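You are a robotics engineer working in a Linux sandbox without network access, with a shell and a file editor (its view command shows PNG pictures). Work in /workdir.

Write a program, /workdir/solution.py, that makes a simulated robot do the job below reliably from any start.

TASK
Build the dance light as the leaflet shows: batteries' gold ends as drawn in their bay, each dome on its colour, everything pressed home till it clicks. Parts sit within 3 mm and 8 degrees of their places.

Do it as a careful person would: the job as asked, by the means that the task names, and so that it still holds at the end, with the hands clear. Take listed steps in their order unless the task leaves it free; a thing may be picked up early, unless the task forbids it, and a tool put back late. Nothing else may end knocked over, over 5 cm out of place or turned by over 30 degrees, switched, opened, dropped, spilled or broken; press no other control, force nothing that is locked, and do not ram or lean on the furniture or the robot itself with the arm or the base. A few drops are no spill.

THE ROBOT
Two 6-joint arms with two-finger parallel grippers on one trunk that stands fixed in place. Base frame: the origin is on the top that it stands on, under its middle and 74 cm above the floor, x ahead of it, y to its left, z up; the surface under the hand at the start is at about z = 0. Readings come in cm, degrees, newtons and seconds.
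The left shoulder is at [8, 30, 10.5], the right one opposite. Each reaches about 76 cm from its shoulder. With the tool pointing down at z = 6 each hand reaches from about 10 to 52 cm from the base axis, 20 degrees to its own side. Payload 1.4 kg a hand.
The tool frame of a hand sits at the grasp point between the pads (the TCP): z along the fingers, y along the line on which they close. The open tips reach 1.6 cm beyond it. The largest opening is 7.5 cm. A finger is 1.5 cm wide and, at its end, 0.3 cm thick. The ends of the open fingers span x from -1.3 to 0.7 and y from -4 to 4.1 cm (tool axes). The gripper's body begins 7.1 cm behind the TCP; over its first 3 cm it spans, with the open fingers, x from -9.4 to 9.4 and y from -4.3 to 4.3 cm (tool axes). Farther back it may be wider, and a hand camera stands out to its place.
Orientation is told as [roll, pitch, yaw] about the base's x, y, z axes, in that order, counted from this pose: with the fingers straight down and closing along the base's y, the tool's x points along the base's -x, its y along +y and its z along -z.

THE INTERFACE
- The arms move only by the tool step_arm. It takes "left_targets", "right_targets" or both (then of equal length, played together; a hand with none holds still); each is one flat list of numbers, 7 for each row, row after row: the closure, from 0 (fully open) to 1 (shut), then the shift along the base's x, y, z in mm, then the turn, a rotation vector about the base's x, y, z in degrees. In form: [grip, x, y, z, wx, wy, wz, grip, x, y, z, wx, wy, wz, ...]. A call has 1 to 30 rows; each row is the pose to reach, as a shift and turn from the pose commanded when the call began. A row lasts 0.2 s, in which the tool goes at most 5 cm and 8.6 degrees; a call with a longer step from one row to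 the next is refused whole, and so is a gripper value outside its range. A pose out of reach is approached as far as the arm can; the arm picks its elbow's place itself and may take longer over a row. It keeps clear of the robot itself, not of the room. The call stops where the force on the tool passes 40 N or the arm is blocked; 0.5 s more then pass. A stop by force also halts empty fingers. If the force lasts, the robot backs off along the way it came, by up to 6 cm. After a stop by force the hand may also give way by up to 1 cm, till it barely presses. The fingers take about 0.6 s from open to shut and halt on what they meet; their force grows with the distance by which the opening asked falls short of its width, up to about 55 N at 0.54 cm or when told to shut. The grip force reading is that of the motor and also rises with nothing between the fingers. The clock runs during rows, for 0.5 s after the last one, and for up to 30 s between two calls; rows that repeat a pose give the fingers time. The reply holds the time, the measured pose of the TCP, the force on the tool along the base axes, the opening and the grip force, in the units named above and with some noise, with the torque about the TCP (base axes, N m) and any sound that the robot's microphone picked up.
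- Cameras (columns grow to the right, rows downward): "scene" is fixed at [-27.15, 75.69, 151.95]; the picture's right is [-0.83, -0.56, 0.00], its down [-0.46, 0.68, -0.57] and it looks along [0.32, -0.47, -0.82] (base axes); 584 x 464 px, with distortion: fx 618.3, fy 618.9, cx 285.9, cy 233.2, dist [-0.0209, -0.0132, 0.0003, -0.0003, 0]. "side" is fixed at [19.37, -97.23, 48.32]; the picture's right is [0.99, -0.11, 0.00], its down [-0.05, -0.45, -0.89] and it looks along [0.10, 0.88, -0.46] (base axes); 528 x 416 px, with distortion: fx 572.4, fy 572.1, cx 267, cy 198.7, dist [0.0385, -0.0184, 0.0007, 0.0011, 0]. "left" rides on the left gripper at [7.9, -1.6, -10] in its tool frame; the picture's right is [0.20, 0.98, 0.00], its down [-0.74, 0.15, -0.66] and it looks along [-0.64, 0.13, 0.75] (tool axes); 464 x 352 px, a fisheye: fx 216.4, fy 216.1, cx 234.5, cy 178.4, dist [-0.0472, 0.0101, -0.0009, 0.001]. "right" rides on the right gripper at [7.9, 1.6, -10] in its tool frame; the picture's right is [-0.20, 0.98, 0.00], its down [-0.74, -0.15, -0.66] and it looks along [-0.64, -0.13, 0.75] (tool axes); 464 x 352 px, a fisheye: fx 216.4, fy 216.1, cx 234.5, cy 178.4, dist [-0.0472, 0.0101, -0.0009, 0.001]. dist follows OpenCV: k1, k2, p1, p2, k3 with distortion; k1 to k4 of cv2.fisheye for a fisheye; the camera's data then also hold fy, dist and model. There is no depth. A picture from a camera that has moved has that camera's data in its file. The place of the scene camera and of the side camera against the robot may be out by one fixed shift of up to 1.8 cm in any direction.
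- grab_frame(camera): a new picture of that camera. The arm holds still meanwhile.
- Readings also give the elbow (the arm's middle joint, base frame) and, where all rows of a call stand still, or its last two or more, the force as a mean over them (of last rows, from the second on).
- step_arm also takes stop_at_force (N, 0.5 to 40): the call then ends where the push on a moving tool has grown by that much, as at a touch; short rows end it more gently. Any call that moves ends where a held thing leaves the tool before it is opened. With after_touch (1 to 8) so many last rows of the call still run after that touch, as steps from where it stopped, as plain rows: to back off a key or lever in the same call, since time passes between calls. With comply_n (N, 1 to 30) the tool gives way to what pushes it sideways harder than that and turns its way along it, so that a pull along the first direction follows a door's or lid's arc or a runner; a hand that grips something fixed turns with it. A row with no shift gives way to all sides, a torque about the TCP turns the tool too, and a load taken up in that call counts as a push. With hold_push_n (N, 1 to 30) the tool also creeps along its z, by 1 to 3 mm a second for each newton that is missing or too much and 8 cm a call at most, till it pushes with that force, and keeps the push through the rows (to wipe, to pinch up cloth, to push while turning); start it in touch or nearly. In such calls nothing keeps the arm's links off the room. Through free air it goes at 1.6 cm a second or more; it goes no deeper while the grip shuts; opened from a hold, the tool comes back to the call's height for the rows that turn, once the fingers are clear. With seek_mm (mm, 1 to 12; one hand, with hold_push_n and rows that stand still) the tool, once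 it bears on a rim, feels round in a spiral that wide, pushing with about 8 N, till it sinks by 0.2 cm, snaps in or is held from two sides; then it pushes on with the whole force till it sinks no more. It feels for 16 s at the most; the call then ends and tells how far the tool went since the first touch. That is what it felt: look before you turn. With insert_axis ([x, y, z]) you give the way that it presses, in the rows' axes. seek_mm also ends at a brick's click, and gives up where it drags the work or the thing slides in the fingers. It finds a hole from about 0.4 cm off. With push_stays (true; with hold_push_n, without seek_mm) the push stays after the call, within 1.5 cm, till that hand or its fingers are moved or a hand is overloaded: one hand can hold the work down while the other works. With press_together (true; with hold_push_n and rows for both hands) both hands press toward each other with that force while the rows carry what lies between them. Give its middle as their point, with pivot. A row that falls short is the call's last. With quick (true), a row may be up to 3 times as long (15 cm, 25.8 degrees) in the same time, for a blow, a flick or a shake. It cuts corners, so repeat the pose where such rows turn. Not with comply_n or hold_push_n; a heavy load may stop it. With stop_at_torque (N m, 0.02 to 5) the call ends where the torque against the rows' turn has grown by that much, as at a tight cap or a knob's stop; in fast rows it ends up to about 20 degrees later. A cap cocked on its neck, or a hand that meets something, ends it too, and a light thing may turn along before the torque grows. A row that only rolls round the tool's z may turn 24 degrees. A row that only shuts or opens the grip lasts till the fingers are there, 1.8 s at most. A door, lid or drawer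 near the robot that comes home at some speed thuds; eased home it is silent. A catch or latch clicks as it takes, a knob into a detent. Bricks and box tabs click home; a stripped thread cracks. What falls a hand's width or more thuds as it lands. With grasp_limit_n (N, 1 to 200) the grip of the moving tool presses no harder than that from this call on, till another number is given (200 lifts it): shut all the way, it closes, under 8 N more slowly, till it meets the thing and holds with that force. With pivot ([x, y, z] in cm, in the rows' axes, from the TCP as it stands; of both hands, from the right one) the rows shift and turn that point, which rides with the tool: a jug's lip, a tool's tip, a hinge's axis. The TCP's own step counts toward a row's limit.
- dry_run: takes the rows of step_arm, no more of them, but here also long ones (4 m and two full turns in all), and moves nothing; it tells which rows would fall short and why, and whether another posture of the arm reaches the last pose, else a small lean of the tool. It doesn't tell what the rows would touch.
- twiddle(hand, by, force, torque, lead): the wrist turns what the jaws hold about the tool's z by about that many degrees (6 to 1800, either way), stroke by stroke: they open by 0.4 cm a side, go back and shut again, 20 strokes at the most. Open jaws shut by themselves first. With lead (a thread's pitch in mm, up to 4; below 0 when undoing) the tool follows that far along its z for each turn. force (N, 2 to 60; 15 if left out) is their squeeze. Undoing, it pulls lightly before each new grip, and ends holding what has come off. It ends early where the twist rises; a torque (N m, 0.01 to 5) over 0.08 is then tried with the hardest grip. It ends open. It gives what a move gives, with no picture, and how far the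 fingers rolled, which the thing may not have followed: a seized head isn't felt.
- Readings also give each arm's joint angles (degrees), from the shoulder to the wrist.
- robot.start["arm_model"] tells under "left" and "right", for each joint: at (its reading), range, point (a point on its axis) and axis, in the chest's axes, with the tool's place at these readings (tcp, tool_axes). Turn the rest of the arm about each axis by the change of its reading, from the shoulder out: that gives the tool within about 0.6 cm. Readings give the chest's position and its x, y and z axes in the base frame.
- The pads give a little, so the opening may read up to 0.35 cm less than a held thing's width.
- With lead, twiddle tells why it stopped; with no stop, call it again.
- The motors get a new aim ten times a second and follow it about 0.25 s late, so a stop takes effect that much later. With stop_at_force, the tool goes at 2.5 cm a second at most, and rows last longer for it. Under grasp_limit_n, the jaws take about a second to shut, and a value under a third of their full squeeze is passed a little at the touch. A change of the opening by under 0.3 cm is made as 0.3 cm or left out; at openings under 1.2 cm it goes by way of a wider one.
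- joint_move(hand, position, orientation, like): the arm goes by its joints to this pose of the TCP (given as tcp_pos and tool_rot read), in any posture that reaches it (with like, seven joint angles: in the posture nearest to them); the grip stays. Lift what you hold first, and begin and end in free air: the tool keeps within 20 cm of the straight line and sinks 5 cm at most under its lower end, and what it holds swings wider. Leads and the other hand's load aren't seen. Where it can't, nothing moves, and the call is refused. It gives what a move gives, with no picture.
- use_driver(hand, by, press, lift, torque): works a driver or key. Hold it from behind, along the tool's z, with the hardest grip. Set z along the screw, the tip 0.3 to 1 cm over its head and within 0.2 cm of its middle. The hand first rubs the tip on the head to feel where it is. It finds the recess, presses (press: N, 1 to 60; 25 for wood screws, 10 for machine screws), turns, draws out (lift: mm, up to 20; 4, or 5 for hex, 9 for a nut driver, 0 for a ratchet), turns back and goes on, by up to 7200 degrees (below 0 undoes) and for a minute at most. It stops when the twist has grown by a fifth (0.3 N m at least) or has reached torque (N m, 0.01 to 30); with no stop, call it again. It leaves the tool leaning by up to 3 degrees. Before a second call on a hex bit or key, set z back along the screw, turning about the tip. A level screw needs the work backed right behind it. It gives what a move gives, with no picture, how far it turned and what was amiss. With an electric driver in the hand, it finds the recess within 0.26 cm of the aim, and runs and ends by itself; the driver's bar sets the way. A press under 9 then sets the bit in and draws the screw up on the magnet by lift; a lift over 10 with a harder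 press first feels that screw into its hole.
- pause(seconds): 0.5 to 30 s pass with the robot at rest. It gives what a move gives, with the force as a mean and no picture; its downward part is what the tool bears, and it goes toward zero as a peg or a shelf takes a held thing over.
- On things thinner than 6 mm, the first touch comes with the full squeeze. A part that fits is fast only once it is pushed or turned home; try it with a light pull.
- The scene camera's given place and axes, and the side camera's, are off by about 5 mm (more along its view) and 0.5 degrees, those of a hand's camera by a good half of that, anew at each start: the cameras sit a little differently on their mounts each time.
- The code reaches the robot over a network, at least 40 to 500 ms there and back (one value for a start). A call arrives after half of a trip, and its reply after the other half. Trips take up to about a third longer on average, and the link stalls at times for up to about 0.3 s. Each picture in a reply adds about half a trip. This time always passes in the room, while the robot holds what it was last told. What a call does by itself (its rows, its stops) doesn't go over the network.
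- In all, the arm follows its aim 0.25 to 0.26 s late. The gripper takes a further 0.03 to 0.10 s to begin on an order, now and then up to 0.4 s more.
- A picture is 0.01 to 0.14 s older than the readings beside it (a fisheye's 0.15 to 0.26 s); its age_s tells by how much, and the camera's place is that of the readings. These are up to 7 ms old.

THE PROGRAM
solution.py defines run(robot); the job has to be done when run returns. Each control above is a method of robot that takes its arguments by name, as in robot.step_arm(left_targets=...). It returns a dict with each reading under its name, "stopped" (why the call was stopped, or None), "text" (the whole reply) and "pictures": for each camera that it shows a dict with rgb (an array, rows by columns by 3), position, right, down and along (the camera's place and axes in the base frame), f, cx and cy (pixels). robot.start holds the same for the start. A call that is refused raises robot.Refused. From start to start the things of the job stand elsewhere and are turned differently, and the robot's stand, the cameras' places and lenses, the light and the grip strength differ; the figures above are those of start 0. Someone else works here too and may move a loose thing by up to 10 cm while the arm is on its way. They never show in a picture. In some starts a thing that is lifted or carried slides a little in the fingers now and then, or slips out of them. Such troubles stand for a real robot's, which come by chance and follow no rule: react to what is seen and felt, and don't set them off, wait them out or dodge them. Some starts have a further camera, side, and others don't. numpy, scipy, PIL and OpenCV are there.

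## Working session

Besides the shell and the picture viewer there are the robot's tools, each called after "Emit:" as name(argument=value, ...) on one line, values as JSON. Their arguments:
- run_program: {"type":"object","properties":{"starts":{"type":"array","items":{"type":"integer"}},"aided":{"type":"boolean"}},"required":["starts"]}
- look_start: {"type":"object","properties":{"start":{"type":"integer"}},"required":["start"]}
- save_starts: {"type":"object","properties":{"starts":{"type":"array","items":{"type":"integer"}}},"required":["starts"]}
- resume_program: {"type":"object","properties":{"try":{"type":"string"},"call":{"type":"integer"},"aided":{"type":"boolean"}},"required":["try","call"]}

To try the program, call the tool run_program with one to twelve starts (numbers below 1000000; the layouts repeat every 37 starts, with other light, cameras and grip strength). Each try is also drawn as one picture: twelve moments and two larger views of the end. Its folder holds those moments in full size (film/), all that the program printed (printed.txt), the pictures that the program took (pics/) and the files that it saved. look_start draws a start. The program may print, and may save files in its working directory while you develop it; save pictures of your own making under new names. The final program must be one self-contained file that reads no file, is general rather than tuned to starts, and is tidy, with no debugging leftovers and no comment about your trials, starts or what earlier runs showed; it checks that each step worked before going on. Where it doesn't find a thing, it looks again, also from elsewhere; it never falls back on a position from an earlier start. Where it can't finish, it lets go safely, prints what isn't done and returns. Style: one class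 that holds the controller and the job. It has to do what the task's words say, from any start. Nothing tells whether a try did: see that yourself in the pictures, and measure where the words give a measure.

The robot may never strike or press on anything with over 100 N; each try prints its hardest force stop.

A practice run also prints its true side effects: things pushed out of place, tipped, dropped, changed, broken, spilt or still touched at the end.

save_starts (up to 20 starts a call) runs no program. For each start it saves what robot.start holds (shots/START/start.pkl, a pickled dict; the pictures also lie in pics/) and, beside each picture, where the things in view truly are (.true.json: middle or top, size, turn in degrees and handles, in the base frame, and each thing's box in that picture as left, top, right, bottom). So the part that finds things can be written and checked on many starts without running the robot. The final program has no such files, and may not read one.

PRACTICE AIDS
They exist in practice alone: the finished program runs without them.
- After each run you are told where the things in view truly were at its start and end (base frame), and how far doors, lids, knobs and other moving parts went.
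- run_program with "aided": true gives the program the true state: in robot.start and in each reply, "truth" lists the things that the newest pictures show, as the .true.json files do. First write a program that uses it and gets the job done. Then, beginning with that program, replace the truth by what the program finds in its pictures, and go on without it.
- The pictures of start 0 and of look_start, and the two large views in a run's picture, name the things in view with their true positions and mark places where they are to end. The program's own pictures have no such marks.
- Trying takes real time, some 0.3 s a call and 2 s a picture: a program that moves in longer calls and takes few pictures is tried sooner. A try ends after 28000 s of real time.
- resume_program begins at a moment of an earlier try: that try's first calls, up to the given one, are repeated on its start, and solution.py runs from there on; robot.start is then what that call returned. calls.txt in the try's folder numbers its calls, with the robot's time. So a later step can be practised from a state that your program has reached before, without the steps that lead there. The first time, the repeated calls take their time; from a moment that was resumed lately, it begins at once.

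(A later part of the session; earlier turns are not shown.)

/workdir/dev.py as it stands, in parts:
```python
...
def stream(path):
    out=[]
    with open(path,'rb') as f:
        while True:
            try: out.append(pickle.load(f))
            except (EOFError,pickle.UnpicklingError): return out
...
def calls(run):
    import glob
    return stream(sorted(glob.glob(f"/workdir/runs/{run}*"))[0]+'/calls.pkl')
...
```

```bash
cd /workdir; cat t28.py; cat > t75.py <<'EOF'
from dev import *
import glob,sys
for r in sorted(sum([glob.glob('runs/'+g) for g in sys.argv[1:]],[])):
    C=stream(r+'/calls.pkl')
    for i,(n,name,k,o) in enumerate(C):
        if 'pop' in (o.get('heard') or ''):
            print('==',r,n)
            for n2,name2,k2,o2 in C[i-3:i+3]:
                if name2!='step_arm': print('  ',n2,name2); continue
                h='left' if 'left_targets' in k2 else 'right'; R=np.array(k2[h+'_targets']).reshape(-1,7)
                print('  ',n2,len(R),R[-1,:4].round(1),np.array(o2[h+'_tcp_pos']),o2[h+'_ft_force'],o2[h+'_gripper_width'],(o2.get('heard') or '')[:60])
EOF
python3 t75.py '031*' | cut -c1-170
```

```text
from dev import *
run,a,b=sys.argv[1],int(sys.argv[2]),int(sys.argv[3])
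for n,name,k,o in calls(run):
    if a<=n<=b and 'time' in o:
        h='left' if 'left_targets' in k or k.get('hand')=='left' or k.get('camera')=='left' else 'right'
        rows=len(k.get(h+'_targets',[]))//7
        print(n,name[:4],h[0],rows,'t',o.get('time'),np.array(o[h+'_tcp_pos']),np.array(o[h+'_tool_rot']),'F',np.array(o[h+'_ft_force']),'w',o[h+'_gripper_width'],o.get('heard') or '',o.get('stopped') or '')
== runs/031_start13 455
   452 4 [ 1.   4.1 -2.1 -0.4] [22.34  6.07  6.69] [-1.6, 0.5, 0.6] 1.25 
   453 10 [  1.   -5.2   6.4 -24.9] [22.44  6.05  5.83] [-0.1, -0.5, 4.2] 1.25 
   454 7 [  1.   -7.4  26.3 -58. ] [22.51  6.14  5.39] [-2.1, -0.5, 20.0] 1.25 snap
   455 10 [  1.   12.3 -29.9  70.5] [22.47  6.    5.79] [-1.3, 1.2, 1.0] 1.25 pop
   456 4 [ 1.   1.8 -1.7  8.9] [22.47  6.05  6.42] [-0.4, 0.4, -1.4] 1.25 
   457 2 [ 1.  -4.4  0.  -3.4] [22.48  5.95  6.45] [1.3, 0.8, -0.1] 1.25 
== runs/031_start13 934
   931 3 [ 1.  -1.6  0.9  2.9] [22.82 -4.68  8.08] [0.3, -0.1, 0.1] 2.62 
   932 1 [ 1.  -0.6  0.3  1.1] [22.83 -4.68  8.09] [0.3, -0.9, -0.9] 2.62 
   933 11 [  1.    0.2  -7.7 -26.3] [22.88 -4.74  7.68] [-1.3, 0.6, 5.6] 2.62 
   934 7 [ 1.   0.5  0.5 20. ] [22.69 -4.92  7.94] [-1.0, 2.0, -1.2] 2.62 pop
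   935 3 [1.  0.8 7.5 2.5] [22.88 -4.63  8.08] [1.2, 0.0, -1.0] 2.62 
   936 3 [ 1.  -1.6  1.   3. ] [22.94 -4.55  8.18] [1.4, 0.4, 0.2] 2.62 
== runs/031_start14 162
   159 8 [  1.   -1.3  -0.2 -20.7] [25.61 -4.94  3.56] [0.0, 0.6, 6.5] 2.48 
   160 3 [  1.   -5.6  -5.6 -25.3] [25.63 -4.95  3.39] [-0.2, 1.1, 18.2] 2.48 snap
   161 5 [ 1.   8.   6.  35.7] [25.67 -5.    3.57] [-1.1, -0.9, -1.6] 2.48 
   162 2 [0.6 0.  0.  0. ] [25.66 -4.97  3.58] [0.3, -0.3, -0.4] 3.29 pop
   163 4 [ 0.6  0.8  1.1 15.8] [25.59 -5.07  4.39] [-0.6, 0.7, -1.5] 3.29 
   164 3 [ 0.6  0.7 -2.2 20.3] [25.64 -5.19  6.38] [-0.9, -1.0, -0.8] 3.29 
== runs/031_start9 105
   102 13 [  1.   -5.9   4.8 -34.1] [33.83  0.52  3.38] [0.4, -1.6, 7.7] 2.47 
   103 5 [  1.  -18.7  14.  -38.5] [33.81  0.55  3.16] [-0.5, 0.1, 19.6] 2.47 snap
   104 8 [  1.   23.2 -15.8  51.3] [33.93  0.58  3.33] [-2.5, 2.2, -2.1] 2.47 
   105 2 [0.6 0.  0.  0. ] [33.95  0.53  3.33] [-0.4, 0.5, -1.3] 3.27 pop
   106 4 [ 0.6  1.1 -1.3 15.5] [33.93  0.55  4.29] [-0.2, 2.1, -0.5] 3.27 
   107 3 [ 0.6  1.2  1.2 22.9] [33.95  0.72  6.21] [-1.0, 0.0, -0.7] 3.27 
== runs/031_start9 185
   182 13 [  1.   -7.1   4.4 -34.9] [37.93  3.36  3.01] [1.1, -1.6, 6.2] 2.47 
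   183 6 [  1.  -24.7  14.6 -39.3] [37.91  3.53  2.85] [0.0, -1.7, 19.0] 2.47 snap
   184 8 [  1.   30.  -17.2  52.5] [38.04  3.42  3.03] [2.4, -2.3, 3.0] 2.47 
   185 2 [0.6 0.  0.  0. ] [38.01  3.43  2.99] [0.6, -0.6, 0.8] 3.27 pop
   186 4 [ 0.6  0.8 -0.8 15.9] [37.85  3.55  3.55] [1.0, -0.3, -0.3] 3.27 
   187 3 [ 0.6  0.8  2.2 19.9] [37.97  3.7   5.58] [-0.1, -0.8, -1.7] 3.27 
== runs/031_start9 271
   268 10 [  1.   -4.7   3.1 -26.1] [32.51 15.96  6.72] [0.4, 0.9, 3.1] 1.26 
   269 8 [  1.   -2.7  22.8 -60.2] [32.52 16.12  6.36] [0.1, -0.2, 19.5] 1.26 
   270 2 [  1.    1.    8.7 -17.8] [32.45 16.11  6.29] [0.7, 0.1, 25.8] 1.26 snap
   271 12 [  1.    4.8 -33.4  87.5] [32.57 15.97  6.79] [0.9, 0.3, -0.3] 1.26 pop
   272 4 [ 1.   0.4 -1.1 11. ] [32.5  15.87  7.34] [0.6, -0.7, -0.5] 1.26 
   273 2 [ 1.   3.1 -1.8 -1.6] [32.78 15.82  7.41] [-0.3, 0.4, 0.0] 1.26 
== runs/031_start9 286
   283 2 [ 1.  -2.7 -0.6 -0.6] [32.62 15.8   7.36] [1.5, 1.0, -0.4] 1.26 
   284 9 [  1.   -2.4   5.3 -21.8] [32.51 15.87  6.72] [-0.6, 0.9, 5.3] 1.26 
   285 7 [  1.   -4.5  20.5 -55.6] [32.46 15.95  6.34] [0.4, 3.2, 19.3] 1.26 snap
   286 10 [  1.    6.2 -24.1  69.4] [32.51 15.84  6.75] [-0.1, 0.9, 0.2] 1.26 pop
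   287 4 [ 1.   0.1 -1.4  9.3] [32.46 15.79  7.17] [-1.2, 0.0, -0.6] 1.26 
   288 2 [ 1.   2.2  0.6 -4.9] [32.7  15.81  7.33] [-1.8, 0.5, -0.2] 1.26 
```

```bash
cd /workdir && wc -l src/*.py && cat build.py mk.py
```

```text
   232 src/a_geometry.py
   232 src/b_shapes.py
   195 src/c_kitvision.py
   254 src/d_partvision.py
   191 src/e_room.py
   414 src/k_control.py
   110 src/m_plan.py
   307 src/n_handle.py
    92 src/p_job.py
  2027 total
Self-collision fit (t64/t65): feet = box(3.6,10.2,z<5.6)+cyl r5.5 h13.7, upper arm box(-1.3;4.9,3.2,16.3,corner3.5), +-0.8. Rotvec wraps at 180deg within a call -> max 20 rows/call.
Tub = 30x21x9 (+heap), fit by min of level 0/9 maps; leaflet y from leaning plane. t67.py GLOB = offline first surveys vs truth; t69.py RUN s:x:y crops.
import glob
open('/workdir/core.py','w').write('\n\n'.join(open(f).read().rstrip('\n')+'\n' for f in sorted(glob.glob('/workdir/src/*.py'))).replace('\n\n\n    # ----','\n\n    # ----'))
"""solution.py = core + dev harness, self-contained. usage: mk.py [only kinds comma] """
import sys,re
exec(open('/workdir/build.py').read())
core=open('/workdir/core.py').read(); dev=open('/workdir/dev.py').read()
dev=dev[dev.index('np.set_printoptions'):dev.index('def stream')].replace('core.print=s.say',"globals()['print']=s.say")
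dev=re.sub(r'(?<![\w.\'])print\(','builtins.print(',dev)
extra=sys.argv[1] if len(sys.argv)>1 else 'pass'
open('/workdir/solution.py','w').write(core[:core.index('def run(robot)')]+'import builtins,pickle,time\n'+dev+f'def run(robot):\n    d=Dev(robot); {extra}\n    d.build()\n')
```

```bash
cd /workdir && cat src/a_geometry.py src/b_shapes.py
```

```text
"""Builds the dance light: batteries, cover, bulbs, domes, knob, spindle and mirror ball.

Lengths are in cm, angles in degrees, poses are 4 x 4 matrices in the robot's base frame.
The pose of a part has its z along the part's axis, pointing up once the part is built in.
"""
import time
from functools import lru_cache
from types import SimpleNamespace as Record

import cv2
import numpy as np
from scipy.ndimage import gaussian_filter1d
from scipy.optimize import least_squares
from scipy.spatial.transform import Rotation

# ---------------------------------------------------------------- poses

X, Y, Z = np.eye(3)


def turn(axis, degrees):
    """Poses turned about the x (0), y (1) or z (2) axis."""
    angle = np.radians(degrees)
    pose = np.zeros(np.shape(angle) + (4, 4))
    i, j = (axis + 1) % 3, (axis + 2) % 3
    pose[..., axis, axis] = pose[..., 3, 3] = 1
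    pose[..., i, i] = pose[..., j, j] = np.cos(angle)
    pose[..., j, i] = np.sin(angle)
    pose[..., i, j] = -np.sin(angle)
    return pose


def shift(*vector):
    """Poses shifted by an array of vectors, or by x, y and z."""
    vector = np.asarray(vector[0], float) if len(vector) == 1 else np.stack(np.broadcast_arrays(*vector), -1)
    pose = np.tile(np.eye(4), vector.shape[:-1] + (1, 1))
    pose[..., :3, 3] = vector
    return pose


def twist(six):
    """The pose given by a shift and a rotation vector."""
    pose = shift(six[:3])
    pose[:3, :3] = cv2.Rodrigues(np.radians(np.asarray(six[3:6], float)))[0]
    return pose


def untwist(pose):
    """Shift and rotation vector of poses."""
    return np.concatenate([pose[..., :3, 3], Rotation.from_matrix(pose[..., :3, :3]).as_rotvec(degrees=True)], -1)


def invert(pose):
    result = np.zeros_like(pose)
    result[..., :3, :3] = np.swapaxes(pose[..., :3, :3], -1, -2)
    result[..., :3, 3] = -np.einsum('...ji,...j->...i', pose[..., :3, :3], pose[..., :3, 3])
    result[..., 3, 3] = 1
    return result


def apply(pose, points):
    """Points (n x 3) carried by a pose, or by each of several poses."""
    points = np.asarray(points, float)
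    if pose.ndim == 2:
        return points @ pose[:3, :3].T + pose[:3, 3]
    return points @ np.swapaxes(pose[..., :3, :3], -1, -2) + pose[..., None, :3, 3]


def unit(vector):
    return vector / (np.linalg.norm(vector, axis=-1, keepdims=True) + 1e-12)


def norm(vector):
    return np.linalg.norm(vector, axis=-1)


def angle_between(a, b):
    return np.degrees(np.arccos(np.clip((unit(a) * unit(b)).sum(-1), -1, 1)))


def heading(vector):
    return np.degrees(np.arctan2(vector[..., 1], vector[..., 0]))


def wrap(degrees):
    return (degrees + 180) % 360 - 180


def frame(origin, z, near_x=None):
    """The pose at origin with the given z axis, its x axis as near to near_x as may be."""
    z = unit(np.asarray(z, float))
    if near_x is None:
        near_x = X if abs(z[2]) > 0.7 else Z
    y = unit(np.cross(z, near_x))
    pose = shift(origin)
    pose[:3, :3] = np.c_[np.cross(y, z), y, z]
    return pose


def between(start, end, shares):
    """Poses on the straight way from start to end."""
    shares = np.asarray(shares, float)[:, None]
    poses = shift(start[:3, 3] + shares * (end[:3, 3] - start[:3, 3]))
    spin = Rotation.from_matrix(end[:3, :3] @ start[:3, :3].T).as_rotvec()
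    poses[:, :3, :3] = Rotation.from_rotvec(shares * spin).as_matrix() @ start[:3, :3]
    return poses


def combinations(*values):
    return [grid.ravel() for grid in np.meshgrid(*values, indexing='ij')]


def circle(radius, height, count):
    angle = np.linspace(0, 2 * np.pi, count, endpoint=False)
    return np.c_[radius * np.cos(angle), radius * np.sin(angle), np.full(count, height)]


# ---------------------------------------------------------------- the arms

LIMITS = np.array([[-148, 173], [-88, 118], [2, 175], [-88, 88], [2, 178], [-118, 118]], float)
UPPER_ARM, FOREARM, WRIST, TCP = 26.4, (24.5, 6.0), 7.4, (4.4, 16.63)
FRICTION = np.array([0.22, 0.55, 0.6, 0.5, 0.42, 0.4])  # how far a joint trails its command
BACKLASH = np.array([0.15, 0.035, 0.0, 0.0, 0.06, 0.04])  # how far a link trails its motor
STIFFNESS = np.array([80, 80, 80, 10, 10, 10])  # N m per radian
MOST_WIND_UP = 19
LINK_MASSES = (1.5, 1.0, 0.45, 0.35, 0.7)
PARKED = np.array([-15, -15, 70, 70, 90, 0], float)
DOWN = np.diag([-1.0, 1, -1, 1])


def links(side, q):
    """The frames of the six joints and of the tool; side is 1 for the left arm and -1 for the right."""
    q = np.asarray(q, float)
    frames = [shift(6, 30 * side, 10.5) @ turn(2, -side * q[..., 0])]
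    for step in (shift(2, 0, 0) @ turn(1, q[..., 1]),
                 shift(0, 0, UPPER_ARM) @ turn(1, q[..., 2] - 90),
                 shift(FOREARM[0], 0, FOREARM[1]) @ turn(1, q[..., 3]),
                 shift(WRIST, 0, 0) @ turn(2, side * (q[..., 4] - 90)),
                 turn(0, -side * q[..., 5]),
                 shift(TCP[1], 0, -TCP[0]) @ turn(1, 90)):
        frames.append(frames[-1] @ step)
    return frames


def joint_axes(side, frames):
    """Points on the joints' axes and their directions."""
    columns = ((2, -side), (1, 1), (1, 1), (1, 1), (2, side), (0, -side))
    return (np.stack([f[..., :3, 3] for f in frames[:6]], -2),
            np.stack([sign * f[..., :3, k] for f, (k, sign) in zip(frames, columns)], -2))


def solve_joints(side, tool):
    """Joint angles that bring the tool to the given poses; nan where the arm is too short."""
    wrist = (tool @ [-TCP[0], 0, -TCP[1], 1])[..., :3] - [6, 30 * side, 10.5]
    azimuth = heading(wrist)
    hand = turn(2, -azimuth) @ tool @ turn(1, -90)
    pitch = np.arctan2(-hand[..., 2, 0], hand[..., 0, 0])
    out = np.hypot(wrist[..., 0], wrist[..., 1]) - 2 - WRIST * np.cos(pitch)
    up = wrist[..., 2] + WRIST * np.sin(pitch)
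    a, b, d = UPPER_ARM, np.hypot(*FOREARM), np.hypot(out, up)
    with np.errstate(invalid='ignore'):
        shoulder = np.degrees(np.arctan2(out, up) - np.arccos((a * a + d * d - b * b) / (2 * a * d)))
        elbow = 180 + np.degrees(np.arctan2(FOREARM[1], FOREARM[0]) - np.arccos((a * a + b * b - d * d) / (2 * a * b)))
    return np.stack([-side * azimuth, shoulder, elbow, wrap(np.degrees(pitch) - shoulder - elbow + 90),
                     90 + side * np.degrees(np.arcsin(np.clip(hand[..., 1, 0], -1, 1))),
                     -side * np.degrees(np.arctan2(-hand[..., 1, 2], hand[..., 1, 1]))], -1)


def droop(side, q):
    """How far the arm's own weight turns each link beyond its motor."""
    frames = links(side, q)
    points, axes = joint_axes(side, frames)
    centres = [(points[..., k, :] + points[..., k + 1, :]) / 2 for k in (1, 2, 3)]
    centres += [points[..., 4, :], (frames[6] @ [-TCP[0], 0, -10, 1])[..., :3]]
    torque = np.zeros(np.shape(q))
    for k, (centre, mass) in enumerate(zip(centres, LINK_MASSES)):
        moment = (np.cross((centre[..., None, :] - points) / 100, -9.81 * mass * Z) * axes).sum(-1)
        torque[..., :k + 2] += moment[..., :k + 2]
    return 0.07 * torque + np.array([0, 0, 0, 0.12, 0.15, 0]) * np.tanh(torque / 0.1)


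def wind_up(side, q, point, force):
    """How far the joints' commands have to lie beyond a posture for the hand to bear down on a point."""
    pivots, axes = joint_axes(side, links(side, q))
    return np.degrees(np.cross(axes, (point - pivots) / 100) @ (-force * Z) / STIFFNESS)


def joint_margin(q):
    """How far postures are from the joints' ends and from the stretched elbow; -99 if out of reach."""
    low, high = LIMITS.T + [[0, 0, 18, 0, 12, 0], [0, 0, -3, 0, -12, 0]]
    return np.nan_to_num(np.minimum(q - low, high - q).min(-1), nan=-99)


# ---------------------------------------------------------------- cameras

def project(view, points):
    """Pixels of points given in the base frame."""
    local = (np.asarray(points) - view.pose[:3, 3]) @ view.pose[:3, :3]
    radius = np.hypot(local[..., 0], local[..., 1]) + 1e-12
    angle = np.arctan2(radius, local[..., 2])
    scale = angle * np.polyval(view.lens, angle * angle) / radius
    return local[..., :2] * scale[..., None] * view.focal + view.centre


def rays(view, pixels):
    """Unit rays of pixels, in the base frame."""
    plane = (np.asarray(pixels, float) - view.centre) / view.focal
    radius = norm(plane) + 1e-12
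    angle = radius
    for _ in range(6):
        angle = radius / np.polyval(view.lens, angle * angle)
    local = np.concatenate([plane * (np.sin(angle) / radius)[..., None], np.cos(angle)[..., None]], -1)
    return local @ view.pose[:3, :3].T


def on_level(view, pixels, height):
    """Where the pixels' rays meet a level plane."""
    ray = rays(view, pixels)
    return view.pose[:3, 3] + ray * ((height - view.pose[2, 3]) / np.minimum(ray[..., 2], -1e-3))[..., None]


def sample(image, pixels):
    """The image's values at pixels that need not be whole."""
    pixels = np.asarray(pixels, np.float32)
    grid = pixels.reshape(-1, pixels.shape[-2] if pixels.ndim > 2 else 1, 2)
    values = cv2.remap(image, grid, None, cv2.INTER_LINEAR, borderMode=cv2.BORDER_CONSTANT)
    return values.reshape(pixels.shape[:-1] + image.shape[2:])


def moved(view, pose):
    """The same picture with its camera put at another pose."""
    return Record(**{**vars(view), 'pose': pose})
# ---------------------------------------------------------------- shapes

def box(pose, half, corner=0.0, padding=0.0):
    """A solid block; with rounded upright corners it can be a cylinder, and with padding all round a ball."""
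    return Record(pose=pose, half=np.asarray(half, float), corner=corner, padding=padding)


def cylinder(pose, radius, bottom, top):
    return box(pose @ shift(0, 0, (bottom + top) / 2), (radius, radius, (top - bottom) / 2), radius)


def distance(solid, points):
    """How far points lie outside a solid."""
    local = np.abs((points - solid.pose[:3, 3]) @ solid.pose[:3, :3]) - solid.half
    x, y, z = local[..., 0] + solid.corner, local[..., 1] + solid.corner, local[..., 2]
    flat = np.hypot(np.maximum(x, 0), np.maximum(y, 0)) + np.minimum(np.maximum(x, y), 0) - solid.corner
    return np.hypot(np.maximum(flat, 0), np.maximum(z, 0)) + np.minimum(np.maximum(flat, z), 0) - solid.padding


def clearance(points, radii, solids, enough=3.0):
    """For each body, made of balls (bodies x balls x 3), the gap to the solids, as far as it is not enough anyway."""
    gap = np.full(len(points), enough)
    bunches = np.minimum(np.arange(0, len(radii), 8) + np.arange(8)[:, None], len(radii) - 1)
    points, radii = np.ascontiguousarray(points.T[:, bunches]), radii[bunches]
    low, high = (points - radii[..., None]).min(1), (points + radii[..., None]).max(1)
    lowest, highest = low.min((1, 2), initial=999) - enough, high.max((1, 2), initial=-999) + enough
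    for solid in solids:
        middle, reach = solid.pose[:3, 3], np.abs(solid.pose[:3, :3]) @ solid.half + solid.padding
        if np.all((lowest < middle + reach) & (highest > middle - reach)):
            apart = np.maximum(low - (middle + reach)[:, None, None], (middle - reach)[:, None, None] - high).max(0)
            bunch, body = np.nonzero(apart < gap)
            np.minimum.at(gap, body, (distance(solid, points[:, :, bunch, body].T) - radii.T[bunch]).min(1))
    return gap


def hidden(view, points, solids, margin=0.12):
    """Which points have a solid between them and the camera."""
    ray = unit(view.pose[:3, 3] - points)
    steps = points[:, None] + ray[:, None] * np.r_[0.3:3:0.3, 3:12:0.6][:, None]
    result = np.zeros(len(points), bool)
    for solid in solids:
        result |= distance(solid, steps).min(1) < margin
    return result


# A finger in the tool's axes: z, its two edges in x, its thickness, and how far its sloping edge bumps into things.
FINGER = np.array([[1.6, -0.45, 0.45, 0.3, -0.75], [1.0, -0.8, 0.5, 0.45, -1.0], [0.4, -1.15, 0.6, 0.6, -1.3],
                   [-0.3, -1.65, 0.65, 0.75, -2.0], [-1.0, -2.2, 0.7, 0.95, -2.7], [-1.6, -2.65, 0.7, 1.1, -3.3],
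                   [-2.4, -3.3, 0.75, 1.3, -4.1], [-3.4, -4.2, 0.8, 1.7, -5.5], [-4.3, -5.0, 0.8, 2.0, -7.0],
                   [-5.2, -6.45, 0.8, 2.4, -9.4], [-7.0, -9.6, 0.8, 3.3, -9.6]])
FINGER_TIP, PAD, OPENING = 1.6, 1.5, 7.5
TABLE = box(shift(0, 0, -50), (200, 200, 50))
UPPER_ARM_SOLID = box(shift(-1.3, 0, 13), (5.4, 3.7, 17), 3.5)
ROBOT_FEET = [cylinder(shift(-1, 0, 0), 7, 0, 40)]
ROBOT_FEET += [foot for y in (30, -30) for foot in (box(shift(6, y, 0), (4.2, 10.8, 6.2)), cylinder(shift(6, y, 0), 6.1, 0, 14.3))]


def finger_points(width, sign):
    """The corners of a finger as it is seen."""
    return np.array([(x, sign * y, z) for z, low, high, thickness, _ in FINGER
                     for x in (low, high) for y in (width / 2, width / 2 + thickness)])


@lru_cache(99)
def hand_balls(side, width):
    """The gripper and its camera as balls (x, y, z, radius) in the tool's axes."""
    fingers = []
    for sign in (1, -1):
        for z, _, _, thickness, edge in FINGER:
            radius = np.interp(z, (-3, 0), (0.2, 0))
            fingers += [(x, sign * width / 2, z, radius) for x in (edge, PAD / 2)]
            fingers += [(x, sign * (width / 2 + thickness), z, radius) for x in np.linspace(PAD / 2, edge, 2 + int(-edge / 1.9))]
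    rack = [(x, y, -8.7, 1.6) for x in (-8.2, -5.5, -2.8, -0.3) for y in (-2.8, 0, 2.8)]
    motor = [(-TCP[0], 0, z, 3.1) for z in (-12, -15, -18, -21)]
    camera = [(8.4, -1.7 * side, -10.5, 2.1), (5, -1.0 * side, -11.7, 1.2), (2, -0.5 * side, -11.7, 1.2)]
    return np.vstack([fingers, rack, motor, camera])


def arm_solids(side, q):
    frames = links(side, q)
    return [box(frames[6] @ shift(0, 0, -10), (10.5, 7, 12)), box(frames[2] @ shift(14, 0, 4), (18, 4, 6)),
            box(frames[1] @ UPPER_ARM_SOLID.pose, UPPER_ARM_SOLID.half, UPPER_ARM_SOLID.corner)]


def arm_balls(side, q):
    """The forearm and the wrist as balls: their middles for each posture, and their radii."""
    frames = links(side, q)
    forearm = apply(frames[2], [(x, 0, FOREARM[1]) for x in (4, 9, 14, 19, FOREARM[0])])
    wrist = apply(frames[4], [(0, 0, 0), (0, 0, 3.5), (0, 0, 7)])
    return np.concatenate([forearm, wrist], -2), np.full(8, 3.5)


# ---------------------------------------------------------------- the kit

HUES = {'red': (345, 8), 'orange': (12, 32), 'yellow': (38, 62), 'green': (105, 152), 'blue': (205, 240),
        'purple': (262, 300)}
TOP, HUB, DISC_RADIUS = 4.0, np.array([2.8, 0, 4.0]), 1.9
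SOCKETS = HUB + circle(5.2, 0, 6)
SHAFT, BAY = np.array([10.3, -5.6, TOP]), np.array([-8.15, 0, 0.8])
BATTERY_SEATS = (2.53, -2.53)
MAT = 0.8
KIT_SIZE = np.array([12, 7.5, TOP])


def kit_solids(kit):
    """The bare base, with its open bay."""
    walls = [((3.35, 0), (8.65, 7.5)), ((-11.55, 0), (0.45, 7.5)), ((-8.2, 6.45), (3, 1.05)), ((-8.2, -6.45), (3, 1.05))]
    solids = [box(kit @ shift(*middle, TOP / 2), (*half, TOP / 2)) for middle, half in walls]
    solids += [cylinder(kit @ shift(socket), 1.08, 0, 0.6) for socket in SOCKETS]
    return solids + [cylinder(kit @ shift(HUB), 1.15, 0, 1.2), cylinder(kit @ shift(SHAFT), 0.3, 0, 1.0)]


def arc(radius, middle, tall, first, last, count):
    angle = np.radians(np.linspace(first, last, count))
    return list(zip(radius * np.cos(angle), middle + tall * np.sin(angle)))


# What is known of each kind of part:
#   pieces  the profiles (radius, height) of its convex pieces
#   blocks  the cylinders (radius, bottom, top) that enclose it
#   coat    how it looks at some heights; None stands for its own colour
#   least   how well it has to fit the pictures to count as found
#   middle  the height of its middle, width its thickness there
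#   stands  its own heights when it is found upright, foot that at which it may be stood on the table, if at all
#   grips   where to hold it: width, heights, how far the fingertips pass the axis, and the hand's least and most lean
#   nose    the height of the end that has to find the hole
#   clear   how high over its seat it is clear of the base, rim how high it stays if it misses its hole
#   catch   how far off it still finds its hole
DEPTHS = (0.3, 0.45, 0.7)
KINDS = {
    'battery': Record(pieces=[[(1.3, -2.5), (1.3, 2.2)], [(0.35, 2.2), (0.35, 2.5)]], blocks=[(1.3, -2.5, 2.5)],
                      coat=[('gold', 1.2), ('gold', 1.7), ('grey', -0.4), ('grey', -1.6)], least=0.35,
                      middle=0.0, width=2.6, stands=[2.5], foot=None, grips=[(2.6, (0,), DEPTHS, 60, 120)],
                      nose=0, clear=3.2, rim=1.2, catch=0.25),
    'cover': Record(coat=[('grey', 0.3)], least=0.42, middle=0.3, width=1.2, stands=[], foot=None,
                    grips=[(1.2, (1.1,), DEPTHS, 0, 40)], nose=0, clear=0.4, rim=0.4, catch=0.2),
    'bulb': Record(pieces=[[(0.7, 0)] + arc(0.7, 1.2, 0.7, 0, 90, 6), [(0.27, -0.6), (0.27, 0)]],
                   blocks=[(0.3, -0.6, 0), (0.7, 0, 1.8)], coat=[('white', 0.35), ('white', 0.9), ('white', 1.4)], least=0.35,
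                   middle=0.9, width=1.4, stands=[0.75], foot=None, grips=[(1.4, (0.85, 1.05), DEPTHS, 0, 110)],
                   nose=-0.6, clear=0.65, rim=0.5, catch=0.12),
    'dome': Record(pieces=[[(1.4, 0)] + arc(1.4, 2.1, 1.3, 0, 90, 7)], blocks=[(1.4, 0, 2.7), (1.05, 2.7, 3.4)],
                   coat=[(None, 0.8), (None, 1.7), (None, 2.6)], least=0.45,
                   middle=1.6, width=2.8, stands=[0], foot=0, grips=[(2.8, (1.6,), DEPTHS, 0, 110)],
                   nose=0, clear=2.6, rim=0.6, catch=0.14),
    'knob': Record(pieces=[[(1.0, 0), (1.0, 1.8)]], blocks=[(1.0, 0, 1.8)], coat=[('white', 0.6), ('white', 1.3)], least=0.5,
                   middle=0.9, width=2.0, stands=[0], foot=0, grips=[(2.0, (1.1,), DEPTHS, 0, 110)],
                   nose=0, clear=1.0, rim=0.95, catch=0.12),
    'spindle': Record(pieces=[[(0.6, 0.3), (0.6, 5.1)], [(0.9, 0), (0.9, 0.3)], [(0.38, 5.1), (0.38, 6.35)],
                              [(0.38, -1.2), (0.38, 0)]], blocks=[(0.9, 0, 0.3), (0.6, -1.2, 6.35)], coat=[], least=0.28,
                      middle=2.6, width=1.2, stands=[1.2], foot=None, grips=[(1.2, (2.0, 3.0), DEPTHS, 0, 110)],
                      nose=-1.2, clear=1.2, rim=1.2, catch=0.1),
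    'ball': Record(pieces=[arc(3.97, 0, 3.97, -90, 90, 19), [(0.95, 3.8), (0.95, 5.85)], [(0.9, -4.25), (0.9, -3.8)],
                           [(0.95, 5.85)], [(0.9, -4.25)], [(0.42, -4.25)]],
                   blocks=[(1.0, -4.25, 5.9)], coat=[], least=0.28,
                   middle=0.0, width=7.9, stands=[4.53, 4.25], foot=4.25, grips=[(1.95, (5.0, 5.25), DEPTHS, 0, 105)],
                   nose=-4.25, clear=1.3, rim=1.2, catch=0.12),
}
NIP = 1.15  # the ball is too big for the fingers, but their tips can nip it this far short of its middle
PLATE, FIN = np.array([3.2, 5.7, 0.15]), np.array([0.5, 1.8, 0.75])


def part_solids(kind, pose):
    if kind == 'cover':
        return [box(pose @ shift(0, 0, PLATE[2]), PLATE), box(pose @ shift(0, 0, 2 * PLATE[2] + FIN[2]), FIN)]
    globe = [box(pose, (0, 0, 0), 0, KINDS[kind].width / 2)] * (kind == 'ball')
    return globe + [cylinder(pose, *block) for block in KINDS[kind].blocks]


@lru_cache(None)
def pieces(kind, count=28):
    """Points on each convex piece of a part, in its own axes."""
    if kind == 'cover':
        corners = np.stack(combinations(*[(-1, 1)] * 3), 1)
        return [(corners + Z)[corners[:, 2] > 0] * PLATE, (corners + Z) * FIN + 2 * PLATE * Z]
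    return [np.vstack([circle(*point, count) for point in profile]) for profile in KINDS[kind].pieces]


def skin(kind, count):
    """Points all over a part, in its own axes."""
    if kind == 'cover':
        return np.stack(combinations(PLATE[0] * np.linspace(-1, 1, 3), PLATE[1] * np.linspace(-1, 1, 5), [0]), 1)
    return np.vstack(pieces(kind, count))


@lru_cache(None)
def grips(kind):
    """The ways to hold a part: the tool's poses in the part's axes and their merit. Only a firm grip can press it home."""
    found = []
    for width, heights, depths, least, most in KINDS[kind].grips:
        leans = np.arange(-120, 121, 5 if kind in ('bulb', 'dome') else 10)
        lean, depth, height = combinations(leans[(abs(leans) >= least) & (abs(leans) <= most)], depths, heights)
        holds = shift(0, 0, height) @ turn(1, lean) @ DOWN @ shift(0, 0, depth - FINGER_TIP)
        merit = 6 * (depth - 0.3) - 3 * (height - heights[0]) * (kind != 'spindle')
        if kind == 'ball':
            room = norm(apply(holds, hand_balls(1, width)[:, :3])).min(1) - KINDS[kind].width / 2
            merit += 12 * np.minimum(room - 0.25, 0) - 99 * (room < -0.1)
        found.append(Record(holds=turn(2, 90 * (kind == 'cover')) @ holds, merit=merit, heights=height, leans=lean, firm=True,
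                            width=width, opening=width + (2.6 if kind == 'ball' else 1.4), play=(-0.42, 0.12)))
    if kind == 'ball':
        lean, roll = combinations(np.arange(0, 181, 15), np.arange(0, 360, 20))
        holds = turn(1, lean) @ turn(2, roll) @ DOWN @ shift(0, 0, -FINGER_TIP - NIP)
        holds = holds[distance(part_solids(kind, np.eye(4))[1], apply(holds, hand_balls(1, OPENING)[:, :3])).min(1) > 1]
        found.append(Record(holds=holds, merit=np.full(len(holds), -6.0), heights=np.zeros(len(holds)), firm=False,
                            width=7.1, opening=OPENING, play=(-1.2, 0.36)))
    return found


def resting_poses(kind, step, tips=(0,)):
    """The ways in which a part stands and lies on a level plane, with its middle over the origin, or is tipped there."""
    if kind == 'cover':
        return turn(2, np.arange(0, 180, step / 2))
    tilt, height = {'ball': (119, 3.78), 'spindle': (93.5, 0.75)}.get(kind, (90, KINDS[kind].width / 2))
    yaw, tip = combinations(np.arange(0, 360, step), tips)
    height += abs(tip) / 150 * (kind != 'ball')
    lying = turn(2, yaw) @ shift(0, 0, height) @ turn(1, tilt + tip) @ shift(0, 0, -KINDS[kind].middle)
    return np.concatenate([shift(0, 0, np.array(KINDS[kind].stands)), lying])


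def spins(kind, step=12):
    """The turns about its axis that leave a part as it was."""
    return turn(2, np.arange(0, 360, 180 if kind == 'cover' else step))


def middle_of(kind, pose):
    return apply(pose, KINDS[kind].middle * Z)


def nearest_twin(kind, pose, other):
    """The pose, turned about its axis as far as the part allows, to be most like the other."""
    if kind == 'cover':
        return max(pose @ spins(kind), key=lambda twin: twin[:3, 0] @ other[:3, 0])
    return frame(pose[:3, 3], pose[:3, 2], other[:3, 0])
```

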